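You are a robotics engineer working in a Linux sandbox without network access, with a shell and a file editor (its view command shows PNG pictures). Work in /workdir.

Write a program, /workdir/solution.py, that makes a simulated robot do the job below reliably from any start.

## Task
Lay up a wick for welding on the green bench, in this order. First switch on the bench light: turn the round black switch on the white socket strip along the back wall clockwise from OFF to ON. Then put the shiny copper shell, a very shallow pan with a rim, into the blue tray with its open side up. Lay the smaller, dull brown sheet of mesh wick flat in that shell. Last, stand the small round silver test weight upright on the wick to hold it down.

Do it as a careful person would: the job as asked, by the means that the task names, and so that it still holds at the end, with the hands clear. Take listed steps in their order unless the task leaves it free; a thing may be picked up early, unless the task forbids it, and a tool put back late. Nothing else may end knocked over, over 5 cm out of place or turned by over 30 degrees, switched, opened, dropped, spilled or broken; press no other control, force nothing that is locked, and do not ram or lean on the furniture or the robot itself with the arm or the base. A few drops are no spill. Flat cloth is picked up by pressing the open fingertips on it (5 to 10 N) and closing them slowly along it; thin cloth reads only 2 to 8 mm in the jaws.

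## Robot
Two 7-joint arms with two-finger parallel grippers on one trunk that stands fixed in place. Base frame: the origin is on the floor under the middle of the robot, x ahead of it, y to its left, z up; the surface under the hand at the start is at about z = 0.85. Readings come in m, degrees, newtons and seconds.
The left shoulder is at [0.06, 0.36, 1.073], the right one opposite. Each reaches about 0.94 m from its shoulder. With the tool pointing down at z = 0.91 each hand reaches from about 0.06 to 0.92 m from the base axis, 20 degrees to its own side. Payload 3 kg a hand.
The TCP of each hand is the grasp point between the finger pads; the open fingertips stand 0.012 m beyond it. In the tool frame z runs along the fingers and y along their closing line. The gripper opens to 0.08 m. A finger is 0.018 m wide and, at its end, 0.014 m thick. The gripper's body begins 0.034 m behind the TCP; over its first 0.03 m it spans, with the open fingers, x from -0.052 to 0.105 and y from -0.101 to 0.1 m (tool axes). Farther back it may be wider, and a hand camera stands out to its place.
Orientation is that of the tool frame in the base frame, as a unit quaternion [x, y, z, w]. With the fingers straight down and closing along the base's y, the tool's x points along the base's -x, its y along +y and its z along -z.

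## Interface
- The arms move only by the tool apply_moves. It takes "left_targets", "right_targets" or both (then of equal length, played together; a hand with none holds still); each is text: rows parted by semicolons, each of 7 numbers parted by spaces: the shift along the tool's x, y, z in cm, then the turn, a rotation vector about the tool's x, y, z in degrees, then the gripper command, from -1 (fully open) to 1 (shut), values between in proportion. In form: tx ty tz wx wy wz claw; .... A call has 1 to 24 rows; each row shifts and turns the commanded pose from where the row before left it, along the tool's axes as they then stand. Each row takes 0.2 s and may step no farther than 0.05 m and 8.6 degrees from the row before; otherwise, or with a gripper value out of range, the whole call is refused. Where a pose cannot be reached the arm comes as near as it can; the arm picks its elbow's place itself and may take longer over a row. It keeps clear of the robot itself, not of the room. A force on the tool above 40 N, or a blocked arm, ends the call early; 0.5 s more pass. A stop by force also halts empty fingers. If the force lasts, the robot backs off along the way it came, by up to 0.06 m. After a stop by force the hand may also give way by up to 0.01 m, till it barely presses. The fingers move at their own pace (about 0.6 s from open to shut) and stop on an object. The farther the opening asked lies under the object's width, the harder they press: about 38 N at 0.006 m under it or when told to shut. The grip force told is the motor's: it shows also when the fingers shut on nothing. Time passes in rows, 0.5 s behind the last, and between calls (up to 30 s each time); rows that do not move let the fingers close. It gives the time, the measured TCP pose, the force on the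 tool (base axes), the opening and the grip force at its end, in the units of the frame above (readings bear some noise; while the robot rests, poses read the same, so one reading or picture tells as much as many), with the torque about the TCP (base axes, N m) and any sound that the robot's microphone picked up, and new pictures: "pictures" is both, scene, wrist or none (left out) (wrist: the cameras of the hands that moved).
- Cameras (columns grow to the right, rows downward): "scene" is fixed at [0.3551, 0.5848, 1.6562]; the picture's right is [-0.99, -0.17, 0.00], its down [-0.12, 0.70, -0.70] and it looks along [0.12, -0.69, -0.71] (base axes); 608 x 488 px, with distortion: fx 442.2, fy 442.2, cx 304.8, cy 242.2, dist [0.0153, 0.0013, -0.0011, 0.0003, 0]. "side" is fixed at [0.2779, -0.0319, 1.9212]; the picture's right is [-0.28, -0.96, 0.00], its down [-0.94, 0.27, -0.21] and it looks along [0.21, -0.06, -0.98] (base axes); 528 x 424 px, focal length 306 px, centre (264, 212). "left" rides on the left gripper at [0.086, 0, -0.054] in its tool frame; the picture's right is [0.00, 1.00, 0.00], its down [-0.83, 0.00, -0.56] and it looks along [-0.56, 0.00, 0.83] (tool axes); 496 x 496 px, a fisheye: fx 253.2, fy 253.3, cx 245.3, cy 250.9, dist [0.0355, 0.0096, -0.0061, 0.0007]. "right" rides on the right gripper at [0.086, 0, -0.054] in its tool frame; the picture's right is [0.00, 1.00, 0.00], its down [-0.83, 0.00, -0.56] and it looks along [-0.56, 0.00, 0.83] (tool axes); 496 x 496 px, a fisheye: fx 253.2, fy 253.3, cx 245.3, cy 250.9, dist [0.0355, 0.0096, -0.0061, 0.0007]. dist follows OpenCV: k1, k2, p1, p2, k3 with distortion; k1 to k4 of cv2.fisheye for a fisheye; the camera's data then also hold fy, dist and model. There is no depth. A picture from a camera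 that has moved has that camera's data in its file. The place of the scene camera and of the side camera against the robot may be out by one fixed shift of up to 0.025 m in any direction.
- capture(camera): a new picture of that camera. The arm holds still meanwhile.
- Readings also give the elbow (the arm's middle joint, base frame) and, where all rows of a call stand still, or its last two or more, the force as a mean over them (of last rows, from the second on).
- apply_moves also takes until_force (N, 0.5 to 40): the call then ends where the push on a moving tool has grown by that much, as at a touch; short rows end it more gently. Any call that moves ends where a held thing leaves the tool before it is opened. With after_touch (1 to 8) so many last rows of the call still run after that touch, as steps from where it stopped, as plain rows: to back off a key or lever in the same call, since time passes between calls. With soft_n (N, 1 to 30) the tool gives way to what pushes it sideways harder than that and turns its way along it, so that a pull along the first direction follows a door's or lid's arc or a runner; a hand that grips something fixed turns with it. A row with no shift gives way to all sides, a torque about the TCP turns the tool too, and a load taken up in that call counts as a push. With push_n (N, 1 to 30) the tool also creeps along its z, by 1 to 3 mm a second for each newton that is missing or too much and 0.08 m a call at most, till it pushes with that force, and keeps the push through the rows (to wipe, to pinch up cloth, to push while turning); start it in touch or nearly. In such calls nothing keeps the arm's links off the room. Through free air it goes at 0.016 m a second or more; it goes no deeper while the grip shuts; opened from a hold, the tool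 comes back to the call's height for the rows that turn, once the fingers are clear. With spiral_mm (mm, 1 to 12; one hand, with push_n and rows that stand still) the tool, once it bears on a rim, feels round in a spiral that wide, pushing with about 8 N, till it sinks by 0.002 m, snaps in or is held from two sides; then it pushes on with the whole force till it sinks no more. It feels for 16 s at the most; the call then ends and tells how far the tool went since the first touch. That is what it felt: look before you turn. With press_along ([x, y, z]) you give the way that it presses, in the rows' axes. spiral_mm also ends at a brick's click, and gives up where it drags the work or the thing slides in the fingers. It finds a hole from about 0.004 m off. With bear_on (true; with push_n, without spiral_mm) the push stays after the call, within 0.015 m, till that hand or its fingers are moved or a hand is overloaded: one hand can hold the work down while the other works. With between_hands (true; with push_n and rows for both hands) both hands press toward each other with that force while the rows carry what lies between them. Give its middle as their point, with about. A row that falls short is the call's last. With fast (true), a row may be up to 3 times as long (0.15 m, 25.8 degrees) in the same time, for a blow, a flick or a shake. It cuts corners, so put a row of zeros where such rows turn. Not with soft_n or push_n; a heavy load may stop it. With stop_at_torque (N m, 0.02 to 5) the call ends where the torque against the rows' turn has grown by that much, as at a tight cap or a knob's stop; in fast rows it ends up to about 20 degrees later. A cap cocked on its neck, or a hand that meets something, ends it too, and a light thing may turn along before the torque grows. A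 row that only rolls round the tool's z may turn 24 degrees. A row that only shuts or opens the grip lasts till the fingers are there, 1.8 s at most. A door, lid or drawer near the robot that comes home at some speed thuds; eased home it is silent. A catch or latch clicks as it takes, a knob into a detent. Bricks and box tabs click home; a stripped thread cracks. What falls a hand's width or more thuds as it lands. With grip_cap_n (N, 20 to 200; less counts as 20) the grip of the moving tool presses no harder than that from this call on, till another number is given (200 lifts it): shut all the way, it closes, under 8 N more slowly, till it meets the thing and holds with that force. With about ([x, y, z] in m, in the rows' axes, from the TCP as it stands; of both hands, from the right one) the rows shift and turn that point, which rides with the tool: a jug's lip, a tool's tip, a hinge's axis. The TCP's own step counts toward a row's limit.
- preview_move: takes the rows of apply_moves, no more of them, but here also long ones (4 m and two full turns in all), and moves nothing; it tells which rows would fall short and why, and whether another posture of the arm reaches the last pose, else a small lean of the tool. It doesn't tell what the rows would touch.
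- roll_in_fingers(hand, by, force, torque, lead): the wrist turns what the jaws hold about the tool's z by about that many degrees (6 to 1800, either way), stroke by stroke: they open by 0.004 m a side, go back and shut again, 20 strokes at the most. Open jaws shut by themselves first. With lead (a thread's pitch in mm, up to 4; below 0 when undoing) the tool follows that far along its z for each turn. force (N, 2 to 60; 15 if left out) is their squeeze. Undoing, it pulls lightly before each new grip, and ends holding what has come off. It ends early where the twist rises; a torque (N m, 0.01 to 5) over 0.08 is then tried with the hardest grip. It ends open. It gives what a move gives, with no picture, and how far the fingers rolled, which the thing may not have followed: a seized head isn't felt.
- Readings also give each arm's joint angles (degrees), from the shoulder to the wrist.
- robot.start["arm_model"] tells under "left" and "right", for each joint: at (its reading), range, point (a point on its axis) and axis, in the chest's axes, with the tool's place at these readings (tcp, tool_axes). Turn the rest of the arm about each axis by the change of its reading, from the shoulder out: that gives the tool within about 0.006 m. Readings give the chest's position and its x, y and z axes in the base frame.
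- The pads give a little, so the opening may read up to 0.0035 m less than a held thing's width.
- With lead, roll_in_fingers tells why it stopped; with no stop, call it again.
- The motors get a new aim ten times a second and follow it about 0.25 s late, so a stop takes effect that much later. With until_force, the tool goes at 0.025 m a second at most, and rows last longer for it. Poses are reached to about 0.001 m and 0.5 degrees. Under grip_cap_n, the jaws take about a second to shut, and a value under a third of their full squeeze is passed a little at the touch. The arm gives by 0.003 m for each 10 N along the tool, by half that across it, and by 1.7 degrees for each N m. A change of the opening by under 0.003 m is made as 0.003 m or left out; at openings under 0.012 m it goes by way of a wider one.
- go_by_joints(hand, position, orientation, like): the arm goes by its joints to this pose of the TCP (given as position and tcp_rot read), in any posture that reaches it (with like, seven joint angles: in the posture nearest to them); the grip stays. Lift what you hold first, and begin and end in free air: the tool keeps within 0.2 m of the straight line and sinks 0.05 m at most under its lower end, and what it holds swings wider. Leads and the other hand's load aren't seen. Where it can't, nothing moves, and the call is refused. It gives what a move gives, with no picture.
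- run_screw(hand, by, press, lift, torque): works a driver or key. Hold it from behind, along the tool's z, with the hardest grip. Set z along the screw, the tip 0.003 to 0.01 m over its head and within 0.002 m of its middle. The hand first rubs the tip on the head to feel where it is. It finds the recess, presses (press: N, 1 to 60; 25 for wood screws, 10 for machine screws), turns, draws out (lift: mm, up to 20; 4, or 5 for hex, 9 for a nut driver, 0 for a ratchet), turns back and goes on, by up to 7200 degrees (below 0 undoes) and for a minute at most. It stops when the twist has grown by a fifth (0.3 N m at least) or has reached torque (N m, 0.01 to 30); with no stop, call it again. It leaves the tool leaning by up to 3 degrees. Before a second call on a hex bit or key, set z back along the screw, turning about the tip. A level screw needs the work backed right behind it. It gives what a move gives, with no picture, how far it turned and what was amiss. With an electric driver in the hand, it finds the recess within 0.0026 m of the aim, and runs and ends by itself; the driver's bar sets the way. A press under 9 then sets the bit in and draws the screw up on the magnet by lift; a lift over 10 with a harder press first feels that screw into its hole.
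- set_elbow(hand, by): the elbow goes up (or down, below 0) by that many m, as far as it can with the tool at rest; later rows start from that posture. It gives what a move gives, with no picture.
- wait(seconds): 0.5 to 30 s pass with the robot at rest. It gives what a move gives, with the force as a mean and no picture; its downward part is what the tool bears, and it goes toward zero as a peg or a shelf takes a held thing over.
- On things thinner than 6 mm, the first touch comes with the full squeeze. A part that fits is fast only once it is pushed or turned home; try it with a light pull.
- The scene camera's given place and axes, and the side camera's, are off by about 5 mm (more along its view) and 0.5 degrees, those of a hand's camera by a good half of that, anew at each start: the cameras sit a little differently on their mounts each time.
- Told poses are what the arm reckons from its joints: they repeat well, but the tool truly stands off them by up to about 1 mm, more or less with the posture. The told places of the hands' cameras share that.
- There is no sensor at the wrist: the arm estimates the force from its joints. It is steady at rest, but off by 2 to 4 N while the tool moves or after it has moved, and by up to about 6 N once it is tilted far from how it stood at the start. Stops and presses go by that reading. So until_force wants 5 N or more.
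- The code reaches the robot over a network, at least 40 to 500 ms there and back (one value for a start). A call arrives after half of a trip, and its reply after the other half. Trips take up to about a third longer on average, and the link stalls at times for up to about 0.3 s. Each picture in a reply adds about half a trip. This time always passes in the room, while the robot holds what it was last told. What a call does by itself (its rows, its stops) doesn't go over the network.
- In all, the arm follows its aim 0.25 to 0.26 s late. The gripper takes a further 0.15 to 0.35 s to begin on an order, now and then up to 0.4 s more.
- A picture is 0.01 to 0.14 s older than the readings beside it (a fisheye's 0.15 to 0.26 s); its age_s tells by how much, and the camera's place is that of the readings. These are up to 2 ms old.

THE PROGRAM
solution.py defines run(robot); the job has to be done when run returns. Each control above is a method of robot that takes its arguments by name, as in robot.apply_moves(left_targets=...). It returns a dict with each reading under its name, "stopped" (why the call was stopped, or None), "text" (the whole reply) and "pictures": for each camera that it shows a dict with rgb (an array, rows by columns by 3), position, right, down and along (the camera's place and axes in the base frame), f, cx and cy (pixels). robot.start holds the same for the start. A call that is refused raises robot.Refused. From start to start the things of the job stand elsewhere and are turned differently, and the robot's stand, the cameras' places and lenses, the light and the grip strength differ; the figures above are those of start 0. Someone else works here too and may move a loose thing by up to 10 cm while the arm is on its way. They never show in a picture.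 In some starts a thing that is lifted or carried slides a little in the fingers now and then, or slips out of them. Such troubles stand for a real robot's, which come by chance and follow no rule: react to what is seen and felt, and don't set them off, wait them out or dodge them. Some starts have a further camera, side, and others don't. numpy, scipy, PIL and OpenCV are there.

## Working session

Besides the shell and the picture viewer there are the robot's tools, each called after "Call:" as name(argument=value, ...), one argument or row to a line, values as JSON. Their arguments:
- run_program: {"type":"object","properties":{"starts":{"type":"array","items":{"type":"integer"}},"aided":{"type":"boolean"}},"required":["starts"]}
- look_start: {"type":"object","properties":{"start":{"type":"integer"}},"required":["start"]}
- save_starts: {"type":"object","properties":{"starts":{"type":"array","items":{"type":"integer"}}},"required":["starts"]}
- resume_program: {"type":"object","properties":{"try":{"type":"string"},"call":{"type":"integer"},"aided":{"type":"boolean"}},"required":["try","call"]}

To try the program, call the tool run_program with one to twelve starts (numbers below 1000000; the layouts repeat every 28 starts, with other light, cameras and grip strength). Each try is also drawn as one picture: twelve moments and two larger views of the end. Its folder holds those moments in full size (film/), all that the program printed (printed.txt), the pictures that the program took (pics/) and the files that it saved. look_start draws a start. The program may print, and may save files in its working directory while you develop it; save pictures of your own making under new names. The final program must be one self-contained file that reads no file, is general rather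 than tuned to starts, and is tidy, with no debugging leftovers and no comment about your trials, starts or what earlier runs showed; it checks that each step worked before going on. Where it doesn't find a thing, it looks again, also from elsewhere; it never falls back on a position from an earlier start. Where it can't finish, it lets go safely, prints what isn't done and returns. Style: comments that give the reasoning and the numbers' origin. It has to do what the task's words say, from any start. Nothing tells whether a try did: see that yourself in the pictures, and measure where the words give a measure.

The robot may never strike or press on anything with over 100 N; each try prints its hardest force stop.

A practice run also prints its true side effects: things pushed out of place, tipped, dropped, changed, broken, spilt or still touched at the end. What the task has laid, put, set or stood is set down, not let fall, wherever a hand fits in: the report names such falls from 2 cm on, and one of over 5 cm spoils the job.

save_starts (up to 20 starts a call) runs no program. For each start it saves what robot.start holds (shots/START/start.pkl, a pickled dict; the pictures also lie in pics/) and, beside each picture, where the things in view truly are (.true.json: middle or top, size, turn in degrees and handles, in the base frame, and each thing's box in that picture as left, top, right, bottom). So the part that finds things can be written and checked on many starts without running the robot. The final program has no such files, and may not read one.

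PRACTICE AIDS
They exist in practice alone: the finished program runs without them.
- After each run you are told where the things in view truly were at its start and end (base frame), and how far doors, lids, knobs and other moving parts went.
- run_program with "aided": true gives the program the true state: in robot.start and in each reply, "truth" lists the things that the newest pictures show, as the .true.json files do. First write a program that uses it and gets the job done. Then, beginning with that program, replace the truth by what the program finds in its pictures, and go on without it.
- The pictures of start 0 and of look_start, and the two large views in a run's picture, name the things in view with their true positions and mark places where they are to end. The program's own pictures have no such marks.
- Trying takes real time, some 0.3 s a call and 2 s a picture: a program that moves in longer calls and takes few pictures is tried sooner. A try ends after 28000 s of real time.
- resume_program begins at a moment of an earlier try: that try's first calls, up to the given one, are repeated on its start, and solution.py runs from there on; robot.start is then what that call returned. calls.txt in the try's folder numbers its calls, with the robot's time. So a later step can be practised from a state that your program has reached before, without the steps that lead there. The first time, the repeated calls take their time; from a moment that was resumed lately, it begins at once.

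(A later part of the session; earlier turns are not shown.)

Call:
run_program(
  starts=[2878,2882,2877,2872,2866,2881],
  aided=true,
)

```text
start 2878: the program ran to its end; ended at 342 s after 195 calls; force stops 0; side effects: none; picture: runs/030_start2878/film.png
truly, at the start (base frame, m): wick bench light switch middle [0.929, -0.02, 1.05], turned to 0.0 degrees (shut 0.0, open 90.0); clean shell middle [0.314, -0.087, 0.852], turned -90.0 degrees; wick tray top [0.471, -0.147, 0.854], turned 83.0 degrees; mesh wick middle [0.474, 0.199, 0.851], turned -152.0 degrees; test weight middle [0.358, 0.213, 0.872], turned -43.0 degrees; spot welder lever middle [0.673, -0.501, 1.172], turned to -0.0 degrees (shut 0.0, open 75.0); spot welder ram middle [0.635, -0.45, 1.049], slid to -0.0 (shut 0.0, open 0.04); spot welder power switch middle [0.548, -0.22, 0.91], turned to 0.0 degrees (shut 0.0, open 90.0); powder can middle [0.765, -0.319, 1.574], turned -92.0 degrees; wick tray middle [0.471, -0.147, 0.864], turned 83.0 degrees
truly, at the end (base frame, m): wick bench light switch middle [0.929, -0.02, 1.05], turned to 90.0 degrees (shut 0.0, open 90.0); clean shell middle [0.45, -0.123, 0.856], turned 172.0 degrees; wick tray top [0.469, -0.147, 0.854], turned 83.0 degrees; mesh wick middle [0.451, -0.122, 0.858], turned 174.0 degrees; test weight middle [0.45, -0.122, 0.881], turned -135.0 degrees; spot welder power switch middle [0.548, -0.22, 0.91], turned to 0.0 degrees (shut 0.0, open 90.0); wick tray middle [0.469, -0.147, 0.864], turned 83.0 degrees; spot welder ram middle [0.635, -0.45, 1.049], slid to -0.0 (shut 0.0, open 0.04); contact thermometer middle [0.375, 0.764, 0.862], turned 70.0 degrees; spot welder lever middle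 [0.673, -0.501, 1.172], turned to -0.0 degrees (shut 0.0, open 75.0)
truly, parts that move: wick bench light switch turns from 0 (shut) to 90 (open) degrees: 0 at the start, 0 to 90 on the way, 90 at the end; spot welder lever turns from 0 (shut) to 75 (open) degrees: -0 at the start, -0 to -0 on the way, -0 at the end; spot welder ram slides from 0 (shut) to 40 (open) mm: -0 at the start, -0 to -0 on the way, -0 at the end; spot welder power switch turns from 0 (shut) to 90 (open) degrees: 0 at the start, 0 to 0 on the way, 0 at the end; wick bench shells drawer slides from 0 (shut) to 384 (open) mm: 0 at the start, 0 to 0 on the way, 0 at the end; wick bench powder drawer slides from 0 (shut) to 384 (open) mm: 0 at the start, 0 to 0 on the way, 0 at the end
DROP shell -31 -> [25. 45. 19.] tilt 17 call 45
With the shell: dropped
With the wick: the jaws didn't close on the wick
DROP wick -40 -> [61. 12.  8.] tilt 4 call 100
With the wick: dropped
With the weight: the weight slipped out of the fingers
With the weight: the weight slipped out of the fingers
END wick [-0.9 -1.1  2. ] yaw 2 tilt 0 | weight [ 1.   0.1 23. ] tilt 0 | shell [22. 22. -8.] 0
Done: the light switched on, the shell in the tray, the wick in the shell, the weight upright on the wick

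start 2882: the program ran to its end; ended at 948 s after 606 calls; force stops 0; side effects: clean shell was let fall 3 cm into its place; picture: runs/030_start2882/film.png
truly, at the start (base frame, m): wick bench light switch middle [0.929, 0.03, 1.05], turned to 0.0 degrees (shut 0.0, open 90.0); clean shell middle [0.33, -0.317, 0.852], turned 74.0 degrees; wick tray top [0.472, -0.136, 0.854], turned -86.0 degrees; mesh wick middle [0.274, -0.016, 0.851], turned -61.0 degrees; test weight middle [0.382, 0.239, 0.872], turned 97.0 degrees; spot welder ram middle [0.635, -0.4, 1.049], slid to -0.0 (shut 0.0, open 0.04); spot welder power switch middle [0.548, -0.17, 0.91], turned to 0.0 degrees (shut 0.0, open 90.0); spot welder lever middle [0.674, -0.451, 1.172], turned to -0.0 degrees (shut 0.0, open 75.0); wick tray middle [0.472, -0.136, 0.864], turned -86.0 degrees
truly, at the end (base frame, m): wick bench light switch middle [0.929, 0.03, 1.05], turned to 90.0 degrees (shut 0.0, open 90.0); clean shell middle [0.474, -0.137, 0.856], turned -176.0 degrees; wick tray top [0.473, -0.136, 0.854], turned -86.0 degrees; mesh wick middle [0.36, -0.137, 0.865], turned 4.0 degrees; test weight middle [0.382, 0.239, 0.872], turned 97.0 degrees; spot welder power switch middle [0.548, -0.17, 0.91], turned to 0.0 degrees (shut 0.0, open 90.0); wick tray middle [0.473, -0.136, 0.864], turned -86.0 degrees; spot welder ram middle [0.635, -0.4, 1.049], slid to -0.0 (shut 0.0, open 0.04); hand brush middle [0.29, -0.761, 0.889], turned 90.0 degrees; spot welder lever middle [0.674, -0.451, 1.172], turned to -0.0 degrees (shut 0.0, open 75.0); powder spoon middle [0.39, -0.68, 0.857], turned -10.0 degrees; powder cup middle [0.43, -0.77, 0.888], turned 90.0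 degrees
truly, parts that move: wick bench light switch turns from 0 (shut) to 90 (open) degrees: 0 at the start, 0 to 90 on the way, 90 at the end; spot welder ram slides from 0 (shut) to 40 (open) mm: -0 at the start, -0 to -0 on the way, -0 at the end; spot welder power switch turns from 0 (shut) to 90 (open) degrees: 0 at the start, 0 to 0 on the way, 0 at the end; spot welder lever turns from 0 (shut) to 75 (open) degrees: -0 at the start, -0 to -0 on the way, -0 at the end; wick bench shells drawer slides from 0 (shut) to 384 (open) mm: 0 at the start, 0 to 0 on the way, 0 at the end
With the shell: the shell slipped out of the fingers
DROP shell -49 -> [ 8. 30.  6.] tilt 0 call 67
With the shell: dropped
With the wick: the wick isn't where it was seen
DROP wick 13 -> [  7. 104.  17.] tilt 26 call 111
With the wick: dropped
END wick [113.7  -8.    9. ] yaw 0 tilt 23 | weight [ -48.2 -373.5    7. ] tilt 0 | shell [ 1.  1. -8.] 0
Giving up: too many tries have gone wrong
Not done: the wick in the shell, the weight upright on the wick

start 2877: the program ran to its end; ended at 353 s after 181 calls; force stops 0; side effects: none; picture: runs/030_start2877/film.png
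truly, at the start (base frame, m): wick bench light switch middle [0.979, -0.07, 1.05], turned to 0.0 degrees (shut 0.0, open 90.0); clean shell middle [0.517, -0.286, 0.852], turned -127.0 degrees; wick tray top [0.481, -0.06, 0.854], turned 83.0 degrees; mesh wick middle [0.313, -0.05, 0.851], turned -61.0 degrees; test weight middle [0.324, 0.075, 0.872], turned 168.0 degrees; spot welder ram middle [0.685, -0.5, 1.049], slid to -0.0 (shut 0.0, open 0.04); spot welder power switch middle [0.598, -0.27, 0.91], turned to 0.0 degrees (shut 0.0, open 90.0); spot welder lever middle [0.723, -0.551, 1.172], turned to -0.0 degrees (shut 0.0, open 75.0); wick tray middle [0.481, -0.06, 0.864], turned 83.0 degrees; powder can middle [0.814, -0.249, 1.574], turned -88.0 degrees; powder can middle [0.815, -0.369, 1.574], turned -92.0 degrees
truly, at the end (base frame, m): wick bench light switch middle [0.979, -0.07, 1.05], turned to 90.0 degrees (shut 0.0, open 90.0); clean shell middle [0.496, -0.097, 0.856], turned 170.0 degrees; wick tray top [0.481, -0.06, 0.854], turned 83.0 degrees; mesh wick middle [0.497, -0.095, 0.858], turned -11.0 degrees; test weight middle [0.498, -0.097, 0.881], turned 158.0 degrees; wick tray middle [0.481, -0.06, 0.864], turned 83.0 degrees; spot welder power switch middle [0.598, -0.27, 0.91], turned to 0.0 degrees (shut 0.0, open 90.0); contact thermometer middle [0.425, 0.714, 0.862], turned 70.0 degrees
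truly, parts that move: wick bench light switch turns from 0 (shut) to 90 (open) degrees: 0 at the start, 0 to 90 on the way, 90 at the end; spot welder ram slides from 0 (shut) to 40 (open) mm: -0 at the start, -0 to -0 on the way, -0 at the end; spot welder power switch turns from 0 (shut) to 90 (open) degrees: 0 at the start, 0 to 0 on the way, 0 at the end; spot welder lever turns from 0 (shut) to 75 (open) degrees: -0 at the start, -0 to -0 on the way, -0 at the end; wick bench shells drawer slides from 0 (shut) to 384 (open) mm: 0 at the start, 0 to 0 on the way, 0 at the end; wick bench powder drawer slides from 0 (shut) to 384 (open) mm: 0 at the start, 0 to 0 on the way, 0 at the end
With the shell: the shell isn't where it was seen
DROP shell -2 -> [-85. -25.  20.] tilt 24 call 70
With the shell: dropped
DROP wick -12 -> [-24.  58.  23.] tilt 19 call 105
With the wick: dropped
END wick [-0.6 -2.1  2. ] yaw -1 tilt 0 | weight [-1.3  1.8 23. ] tilt 0 | shell [-35. -19.  -8.] 0
Done: the light switched on, the shell in the tray, the wick in the shell, the weight upright on the wick

start 2872: the program ran to its end; ended at 303 s after 163 calls; force stops 0; side effects: none; picture: runs/030_start2872/film.png
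truly, at the start (base frame, m): wick bench light switch middle [0.929, -0.02, 1.05], turned to 0.0 degrees (shut 0.0, open 90.0); clean shell middle [0.434, -0.219, 0.852], turned -64.0 degrees; wick tray top [0.44, 0.011, 0.854], turned 108.0 degrees; mesh wick middle [0.271, 0.063, 0.851], turned 60.0 degrees; test weight middle [0.321, 0.2, 0.872], turned 84.0 degrees; spot welder lever middle [0.674, -0.501, 1.172], turned to -0.0 degrees (shut 0.0, open 75.0); spot welder ram middle [0.635, -0.45, 1.049], slid to -0.0 (shut 0.0, open 0.04); powder can middle [0.764, -0.199, 1.574], turned -88.0 degrees; powder can middle [0.765, -0.319, 1.574], turned -92.0 degrees; spot welder power switch middle [0.548, -0.22, 0.91], turned to 0.0 degrees (shut 0.0, open 90.0); wick tray middle [0.44, 0.011, 0.864], turned 108.0 degrees
truly, at the end (base frame, m): wick bench light switch middle [0.929, -0.02, 1.05], turned to 89.4 degrees (shut 0.0, open 90.0); clean shell middle [0.43, -0.003, 0.856], turned -72.0 degrees; wick tray top [0.44, 0.011, 0.854], turned 108.0 degrees; mesh wick middle [0.429, -0.004, 0.858], turned 108.0 degrees; test weight middle [0.43, -0.003, 0.881], turned 86.0 degrees; wick tray middle [0.44, 0.011, 0.864], turned 108.0 degrees; spot welder power switch middle [0.548, -0.22, 0.91], turned to 0.0 degrees (shut 0.0, open 90.0); contact thermometer middle [0.375, 0.764, 0.862], turned 70.0 degrees
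truly, parts that move: wick bench light switch turns from 0 (shut) to 90 (open) degrees: 0 at the start, 0 to 90 on the way, 89.4 at the end; spot welder lever turns from 0 (shut) to 75 (open) degrees: -0 at the start, -0 to -0 on the way, -0 at the end; spot welder ram slides from 0 (shut) to 40 (open) mm: -0 at the start, -0 to -0 on the way, -0 at the end; spot welder power switch turns from 0 (shut) to 90 (open) degrees: 0 at the start, 0 to 0 on the way, 0 at the end; wick bench shells drawer slides from 0 (shut) to 384 (open) mm: 0 at the start, 0 to 0 on the way, 0 at the end
DROP shell -53 -> [-19.  26.   6.] tilt 0 call 54
With the shell: dropped
With the wick: the wick isn't where it was seen
DROP wick -42 -> [-7. 38.  8.] tilt 0 call 127
With the wick: dropped
END wick [ 0.6 -1.3  2. ] yaw 0 tilt 0 | weight [-0.6  1.3 23. ] tilt 0 | shell [-10.  14.  -8.] 0
Done: the light switched on, the shell in the tray, the wick in the shell, the weight upright on the wick

start 2866: the program ran to its end; ended at 176 s after 83 calls; force stops 0; side effects: none; picture: runs/030_start2866/film.png
truly, at the start (base frame, m): wick bench light switch middle [0.929, 0.03, 1.05], turned to 0.0 degrees (shut 0.0, open 90.0); clean shell middle [0.5, -0.188, 0.852], turned -108.0 degrees; wick tray top [0.504, 0.062, 0.854], turned -95.0 degrees; mesh wick middle [0.349, -0.101, 0.851], turned -47.0 degrees; test weight middle [0.402, 0.266, 0.872], turned 114.0 degrees; spot welder ram middle [0.635, -0.4, 1.049], slid to -0.0 (shut 0.0, open 0.04); spot welder lever middle [0.674, -0.451, 1.172], turned to -0.0 degrees (shut 0.0, open 75.0); spot welder power switch middle [0.548, -0.17, 0.91], turned to 0.0 degrees (shut 0.0, open 90.0); wick tray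 middle [0.504, 0.062, 0.864], turned -95.0 degrees
truly, at the end (base frame, m): wick bench light switch middle [0.929, 0.03, 1.05], turned to 90.0 degrees (shut 0.0, open 90.0); clean shell middle [0.5, -0.188, 0.852], turned -108.0 degrees; wick tray top [0.504, 0.062, 0.854], turned -95.0 degrees; mesh wick middle [0.349, -0.101, 0.851], turned -47.0 degrees; test weight middle [0.402, 0.266, 0.872], turned 114.0 degrees; spot welder power switch middle [0.548, -0.17, 0.91], turned to 0.0 degrees (shut 0.0, open 90.0); spot welder ram middle [0.635, -0.4, 1.049], slid to -0.0 (shut 0.0, open 0.04); wick tray middle [0.504, 0.062, 0.864], turned -95.0 degrees; spot welder lever middle [0.674, -0.451, 1.172], turned to -0.0 degrees (shut 0.0, open 75.0); hand brush middle [0.29, -0.761, 0.889], turned 90.0 degrees; powder spoon middle [0.39, -0.68, 0.857], turned -10.0 degrees; powder cup middle [0.43, -0.77, 0.888], turned 90.0 degrees
truly, parts that move: wick bench light switch turns from 0 (shut) to 90 (open) degrees: 0 at the start, 0 to 90 on the way, 90 at the end; spot welder ram slides from 0 (shut) to 40 (open) mm: -0 at the start, -0 to -0 on the way, -0 at the end; spot welder lever turns from 0 (shut) to 75 (open) degrees: -0 at the start, -0 to -0 on the way, -0 at the end; spot welder power switch turns from 0 (shut) to 90 (open) degrees: 0 at the start, 0 to 0 on the way, 0 at the end; wick bench shells drawer slides from 0 (shut) to 384 (open) mm: 0 at the start, 0 to 0 on the way, 0 at the end
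oom to slide the shell
With the shell: there is no room to slide the shell
With the shell: there is no room to slide the shell
With the shell: there is no room to slide the shell
With the shell: there is no room to slide the shell
With the shell: there is no room to slide the shell
With the shell: there is no room to slide the shell
With the shell: there is no room to slide the shell
With the shell: there is no room to slide the shell
With the shell: there is no room to slide the shell
With the shell: there is no room to slide the shell
With the shell: there is no room to slide the shell
With the shell: there is no room to slide the shell
With the shell: there is no room to slide the shell
With the shell: there is no room to slide the shell
With the shell: there is no room to slide the shell
With the shell: there is no room to slide the shell
With the shell: there is no room to slide the shell
With the shell: there is no room to slide the shell
With the shell: there is no room to slide the shell
With the shell: there is no room to slide the shell
With the shell: there is no room to slide the shell
With the shell: there is no room to slide the shell
With the shell: there is no room to slide the shell
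With the shell: there is no room to slide the shell
With the shell: there is no room to slide the shell
With the shell: there is no room to slide the shell
With the shell: there is no room to slide the shell
With the shell: there is no room to slide the shell
With the shell: there is no room to slide the shell
With the shell: there is no room to slide the shell
With the shell: there is no room to slide the shell
With the shell: there is no room to slide the shell
With the shell: there is no room to slide the shell
With the shell: there is no room to slide the shell
With the shell: there is no room to slide the shell
With the shell: there is no room to slide the shell
With the shell: there is no room to slide the shell
With the shell: there is no room to slide the shell
With the shell: there is no room to slide the shell
With the shell: there is no room to slide the shell
With the shell: there is no room to slide the shell
With the shell: there is no room to slide the shell
With the shell: there is no room to slide the shell
END wick [ -36.1 -170.5   -1. ] yaw 61 tilt 0 | weight [-365.4  -63.    21. ] tilt 0 | shell [249.  18. -12.] 0
Giving up: too many tries have gone wrong
Not done: the shell in the tray, the wick in the shell, the weight upright on the wick

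start 2881: the program ran to its end; ended at 505 s after 298 calls; force stops 2, the hardest at 40 N; side effects: none; picture: runs/030_start2881/film.png
truly, at the start (base frame, m): wick bench light switch middle [0.929, 0.03, 1.05], turned to 0.0 degrees (shut 0.0, open 90.0); clean shell middle [0.416, -0.172, 0.852], turned 177.0 degrees; wick tray top [0.384, 0.094, 0.854], turned 18.0 degrees; mesh wick middle [0.264, 0.271, 0.851], turned -42.0 degrees; test weight middle [0.469, 0.293, 0.872], turned -76.0 degrees; spot welder power switch middle [0.548, -0.17, 0.91], turned to 0.0 degrees (shut 0.0, open 90.0); spot welder ram middle [0.635, -0.4, 1.049], slid to -0.0 (shut 0.0, open 0.04); spot welder lever middle [0.674, -0.451, 1.172], turned to -0.0 degrees (shut 0.0, open 75.0)
truly, at the end (base frame, m): wick bench light switch middle [0.929, 0.03, 1.05], turned to 90.0 degrees (shut 0.0, open 90.0); clean shell middle [0.408, 0.087, 0.856], turned -148.0 degrees; wick tray top [0.358, 0.054, 0.854], turned 30.0 degrees; mesh wick middle [0.407, 0.086, 0.858], turned 32.0 degrees; test weight middle [0.409, 0.085, 0.881], turned -74.0 degrees; wick tray middle [0.358, 0.054, 0.864], turned 30.0 degrees; spot welder power switch middle [0.548, -0.17, 0.91], turned to 0.0 degrees (shut 0.0, open 90.0); hand brush middle [0.29, -0.761, 0.889], turned 90.0 degrees; spot welder lever middle [0.674, -0.451, 1.172], turned to -0.0 degrees (shut 0.0, open 75.0); spot welder ram middle [0.635, -0.4, 1.049], slid to -0.0 (shut 0.0, open 0.04); powder spoon middle [0.39, -0.68, 0.857], turned -10.0 degrees; powder cup middle [0.43, -0.77, 0.888], turned 90.0 degrees
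truly, parts that move: wick bench light switch turns from 0 (shut) to 90 (open) degrees: 0 at the start, 0 to 90 on the way, 90 at the end; spot welder power switch turns from 0 (shut) to 90 (open) degrees: 0 at the start, 0 to 0 on the way, 0 at the end; spot welder ram slides from 0 (shut) to 40 (open) mm: -0 at the start, -0 to -0 on the way, -0 at the end; spot welder lever turns from 0 (shut) to 75 (open) degrees: -0 at the start, -0 to -0 on the way, -0 at the end; wick bench shells drawer slides from 0 (shut) to 384 (open) mm: 0 at the start, 0 to 0 on the way, 0 at the end; wick bench powder drawer slides from 0 (shut) to 384 (open) mm: 0 at the start, 0 to 0 on the way, 0 at the end
DROP shell -55 -> [-28. -22.   6.] tilt 0 call 44
With the shell: dropped
With the wick: the wick isn't where it was seen
DROP wick 4 -> [-18. 105.  15.] tilt 30 call 102
With the wick: dropped
DROP wick -19 -> [-4. 61. 19.] tilt 31 call 136
With the wick: dropped
END wick [1.4 0.3 2. ] yaw 0 tilt 0 | weight [-1.2  1.9 23. ] tilt 0 | shell [60.  4. -8.] 0
Done: the light switched on, the shell in the tray, the wick in the shell, the weight upright on the wick
```

```bash
cd /workdir; ls; ls src dev | head -120; wc -l src/*.py
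```

```text
dev
pics
runs
shots
solution.py
src
src_v1
src_v2
src_v3
src_v4
start0
dev:
__pycache__
build.sh
coll.py
coll2.py
ds.pkl
ds.py
e1.py
e2.py
e3.py
e4.py
e5.py
e6.py
geo.py
grips.py
held.py
held2.py
lay.pkl
lib0.py
log.py
m.png
m1.png
m_left.png
m_right.png
m_scene.png
m_side.png
mkds.py
mont.py
moved.py
mp.py
off.py
prog.py
prog_old.py
stops.py
sub.py
summ.py
t1.py
t10.py
t11.py
t12.py
t13.py
t14.py
t15.py
t16.py
t17.py
t18.py
t19.py
t2.py
t20.py
t21.py
t22.py
t23.py
t23b.py
t24.py
t25.py
t26.py
t27.py
t28.py
t29.py
t3.py
t30.py
t31.py
t32.py
t4.py
t40.py
t41.py
t42.py
t43.py
t44.py
t45.py
t46.py
t47.py
t48.py
t49.py
t5.py
t50.py
t51.py
t52.py
t53.py
t54.py
t55.py
t56.py
t6.py
t60.py
t61.py
t62.py
t63.py
t64.pkl
t64.py
t7.py
t8.py
t9.py
tr.py
tr.sh
up.pkl
why.sh
wrap.py
x_drop.py
x_grip.py
x_grip2.py
x_grip3.py
x_grip4.py
x_lean.py
x_slide.py
x_tip.py
x_topple.py

src:
a_head.py
b_view.py
c_knob.py
d_things.py
e_arm.py
f_switch.py
g_bench.py
h_job.py
z_collect.py
z_dbg.py
   50 src/a_head.py
   86 src/b_view.py
   69 src/c_knob.py
  291 src/d_things.py
  199 src/e_arm.py
   90 src/f_switch.py
  177 src/g_bench.py
  509 src/h_job.py
   16 src/z_collect.py
   30 src/z_dbg.py
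 1517 total
```

```bash
cd /workdir; cat src/a_head.py src/b_view.py
```

```text
"""Lay up a wick for welding: light on, shell into the tray, wick into the shell, weight on the wick.

Everything is found with the two wrist cameras. Each thing is measured again right before it is gripped or
covered, and each step is checked in a new picture before the next one begins. Whatever has slipped or been
moved is looked for anew, and the work goes on from the first step that the pictures don't show as done.

Lengths are in metres, angles in degrees, places in the robot's base frame. The sizes of the gripper and the
robot's lags and errors come from its data sheet; the sizes of the things are measured ones.
"""
import itertools
from dataclasses import dataclass, replace

import cv2
import numpy as np
from scipy import ndimage
from scipy.optimize import least_squares
from scipy.spatial.transform import Rotation

BENCH = 0.850  # height of the bench top
TIP = 0.012  # the fingertips stand this far beyond the TCP
OPEN = 0.080  # full opening of the jaws
UP = np.array([0.0, 0.0, 1.0])


class Trouble(Exception):
    """A step has gone wrong, or can't be done as planned."""


def turn(axis, degrees):
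    return Rotation.from_euler(axis, degrees, degrees=True).as_matrix()


def stance(yaw, pitch=90.0, roll=0.0):
    """Tool axes with the fingers `pitch` below the level, heading `yaw`, rolled clockwise by `roll`."""
    return turn("z", yaw) @ turn("y", pitch - 90) @ np.diag([-1.0, 1.0, -1.0]) @ turn("z", roll)


def wrap(value, period=360.0):
    return (value + period / 2) % period - period / 2


def apart(first, second):
    return np.linalg.norm(np.subtract(first, second), axis=-1)


def disc(radius):
    span = np.arange(-int(radius), int(radius) + 1)
    return (np.hypot(*np.meshgrid(span, span)) <= radius).astype(np.uint8)


# ---------------------------------------------------------------------------------------------- pictures

# Outline of one black finger pad with the jaws fully open, in pixels from the picture's centre, for a camera
# that sits exactly as drawn. The other pad is its mirror image. The pads' middles are 0.09 m apart.
PAD_OUTLINE = np.array([(116.4, 66.9), (95.8, 69.1), (93.4, 73.6), (94.0, 77.4), (90.0, 82.1), (88.8, 87.6),
                        (89.2, 95.4), (90.6, 100.1), (94.6, 104.1), (93.1, 109.4), (97.1, 121.0), (114.5, 119.5),
                        (129.5, 95.2), (119.4, 70.4)])
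PAD_MIDDLE = np.array([107.0, 94.0])
PAD_SPAN = 0.09
GRIPPER_BODY = np.s_[455:480, 200:300]  # plain grey, at the bottom of every wrist picture


class View:
    """One picture of a wrist camera, with its fisheye model."""

    def __init__(self, picture, mount_error=(0, 0, 0)):
        self.rgb = picture["rgb"].astype(np.float32)
        self.axes = np.array([picture["right"], picture["down"], picture["along"]], float).T
        self.origin = picture["position"] + self.axes @ mount_error
        self.focal = np.array([picture["f"], picture["fy"]])
        self.centre = np.array([picture["cx"], picture["cy"]])
        self.lens = [*picture["dist"][::-1], 1.0]

    def project(self, points):
        local = (points - self.origin) @ self.axes
        off_axis = np.linalg.norm(local[..., :2], axis=-1) + 1e-12
        angle = np.arctan2(off_axis, local[..., 2])
        scale = angle * np.polyval(self.lens, angle ** 2) / off_axis
        return local[..., :2] * scale[..., None] * self.focal + self.centre

    def ray(self, pixel):
        flat = (pixel - self.centre) / self.focal
        angle = bent = np.linalg.norm(flat) + 1e-12
        for _ in range(6):  # the distortion is slight, so this settles fast
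            angle = bent / np.polyval(self.lens, angle ** 2)
        return self.axes @ np.append(flat / bent * np.sin(angle), np.cos(angle))

    def sample(self, image, points):
        """The values of an image of this view at a grid of points in the room."""
        pixels = self.project(points).astype(np.float32)
        return cv2.remap(image, pixels, None, cv2.INTER_LINEAR, borderValue=np.nan)

    def tints(self):
        """Red and blue against green, as logarithms: shade leaves them alone, a colour cast only shifts them."""
        level = np.log(cv2.GaussianBlur(self.rgb, (0, 0), 0.6) + 8)
        return level[..., [0, 2]] - level[..., [1]]

    def lightness(self):
        """From 0 for the black pads to 1 for anything half as bright as the gripper's body."""
        grey = self.rgb.mean(axis=2)
        return np.clip((grey / np.median(grey[GRIPPER_BODY]) - 0.2) / 0.3, 0, 1).astype(np.float32)

    def find_mount_error(self, lightness):
        """How far the camera sits off its told place, in its own axes, judged by where the open pads appear.

        The pads' known span gives their distance, and with it the place of the point between them.
        """
        zoom, half, search = 4, 34, 24  # the search covers 10 mm, about four times the usual error
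        pad = np.zeros((2 * half * zoom + 1,) * 2, np.uint8)
        cv2.fillPoly(pad, [np.round((PAD_OUTLINE - PAD_MIDDLE + half) * zoom).astype(np.int32)], 1)
        inner = pad - cv2.erode(pad, disc(4 * zoom))
        outer = cv2.dilate(pad, disc(4 * zoom)) - pad
        template = (outer / outer.sum() - inner / inner.sum()).astype(np.float32)
        span = np.arange(-(half + search) * zoom, (half + search) * zoom + 1) / zoom
        size = 1.0  # of the pads in this picture, known after the first round
        for _ in range(2):
            told, seen = [], []
            for mirror in ([-1, 1], [1, 1]):
                grid = self.centre + mirror * (PAD_MIDDLE + size * np.stack(np.meshgrid(span, span), axis=-1))
                patch = cv2.remap(lightness, grid.astype(np.float32), None, cv2.INTER_LINEAR)
                best = cv2.minMaxLoc(cv2.matchTemplate(patch, template, cv2.TM_CCORR))[3]
                for rays, offset in ((told, 0), (seen, size * (np.array(best) / zoom - search))):
                    ray = self.ray(self.centre + mirror * (PAD_MIDDLE + offset)) @ self.axes
                    rays.append(ray / ray[2])
            told, seen = ((a + b) / 2 * PAD_SPAN / (b[0] - a[0]) for a, b in (told, seen))
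            size = np.linalg.norm(told) / np.linalg.norm(seen)
        return told - seen


def crossing(lines):
    """The point nearest to all lines (origin, direction), and how far the farthest of them passes from it."""
    across = [np.eye(3) - np.outer(direction, direction) for _, direction in lines]
    point = np.linalg.lstsq(sum(across), sum(a @ origin for a, (origin, _) in zip(across, lines)), rcond=None)[0]
    return point, max(np.linalg.norm(a @ (point - origin)) for a, (origin, _) in zip(across, lines))
```

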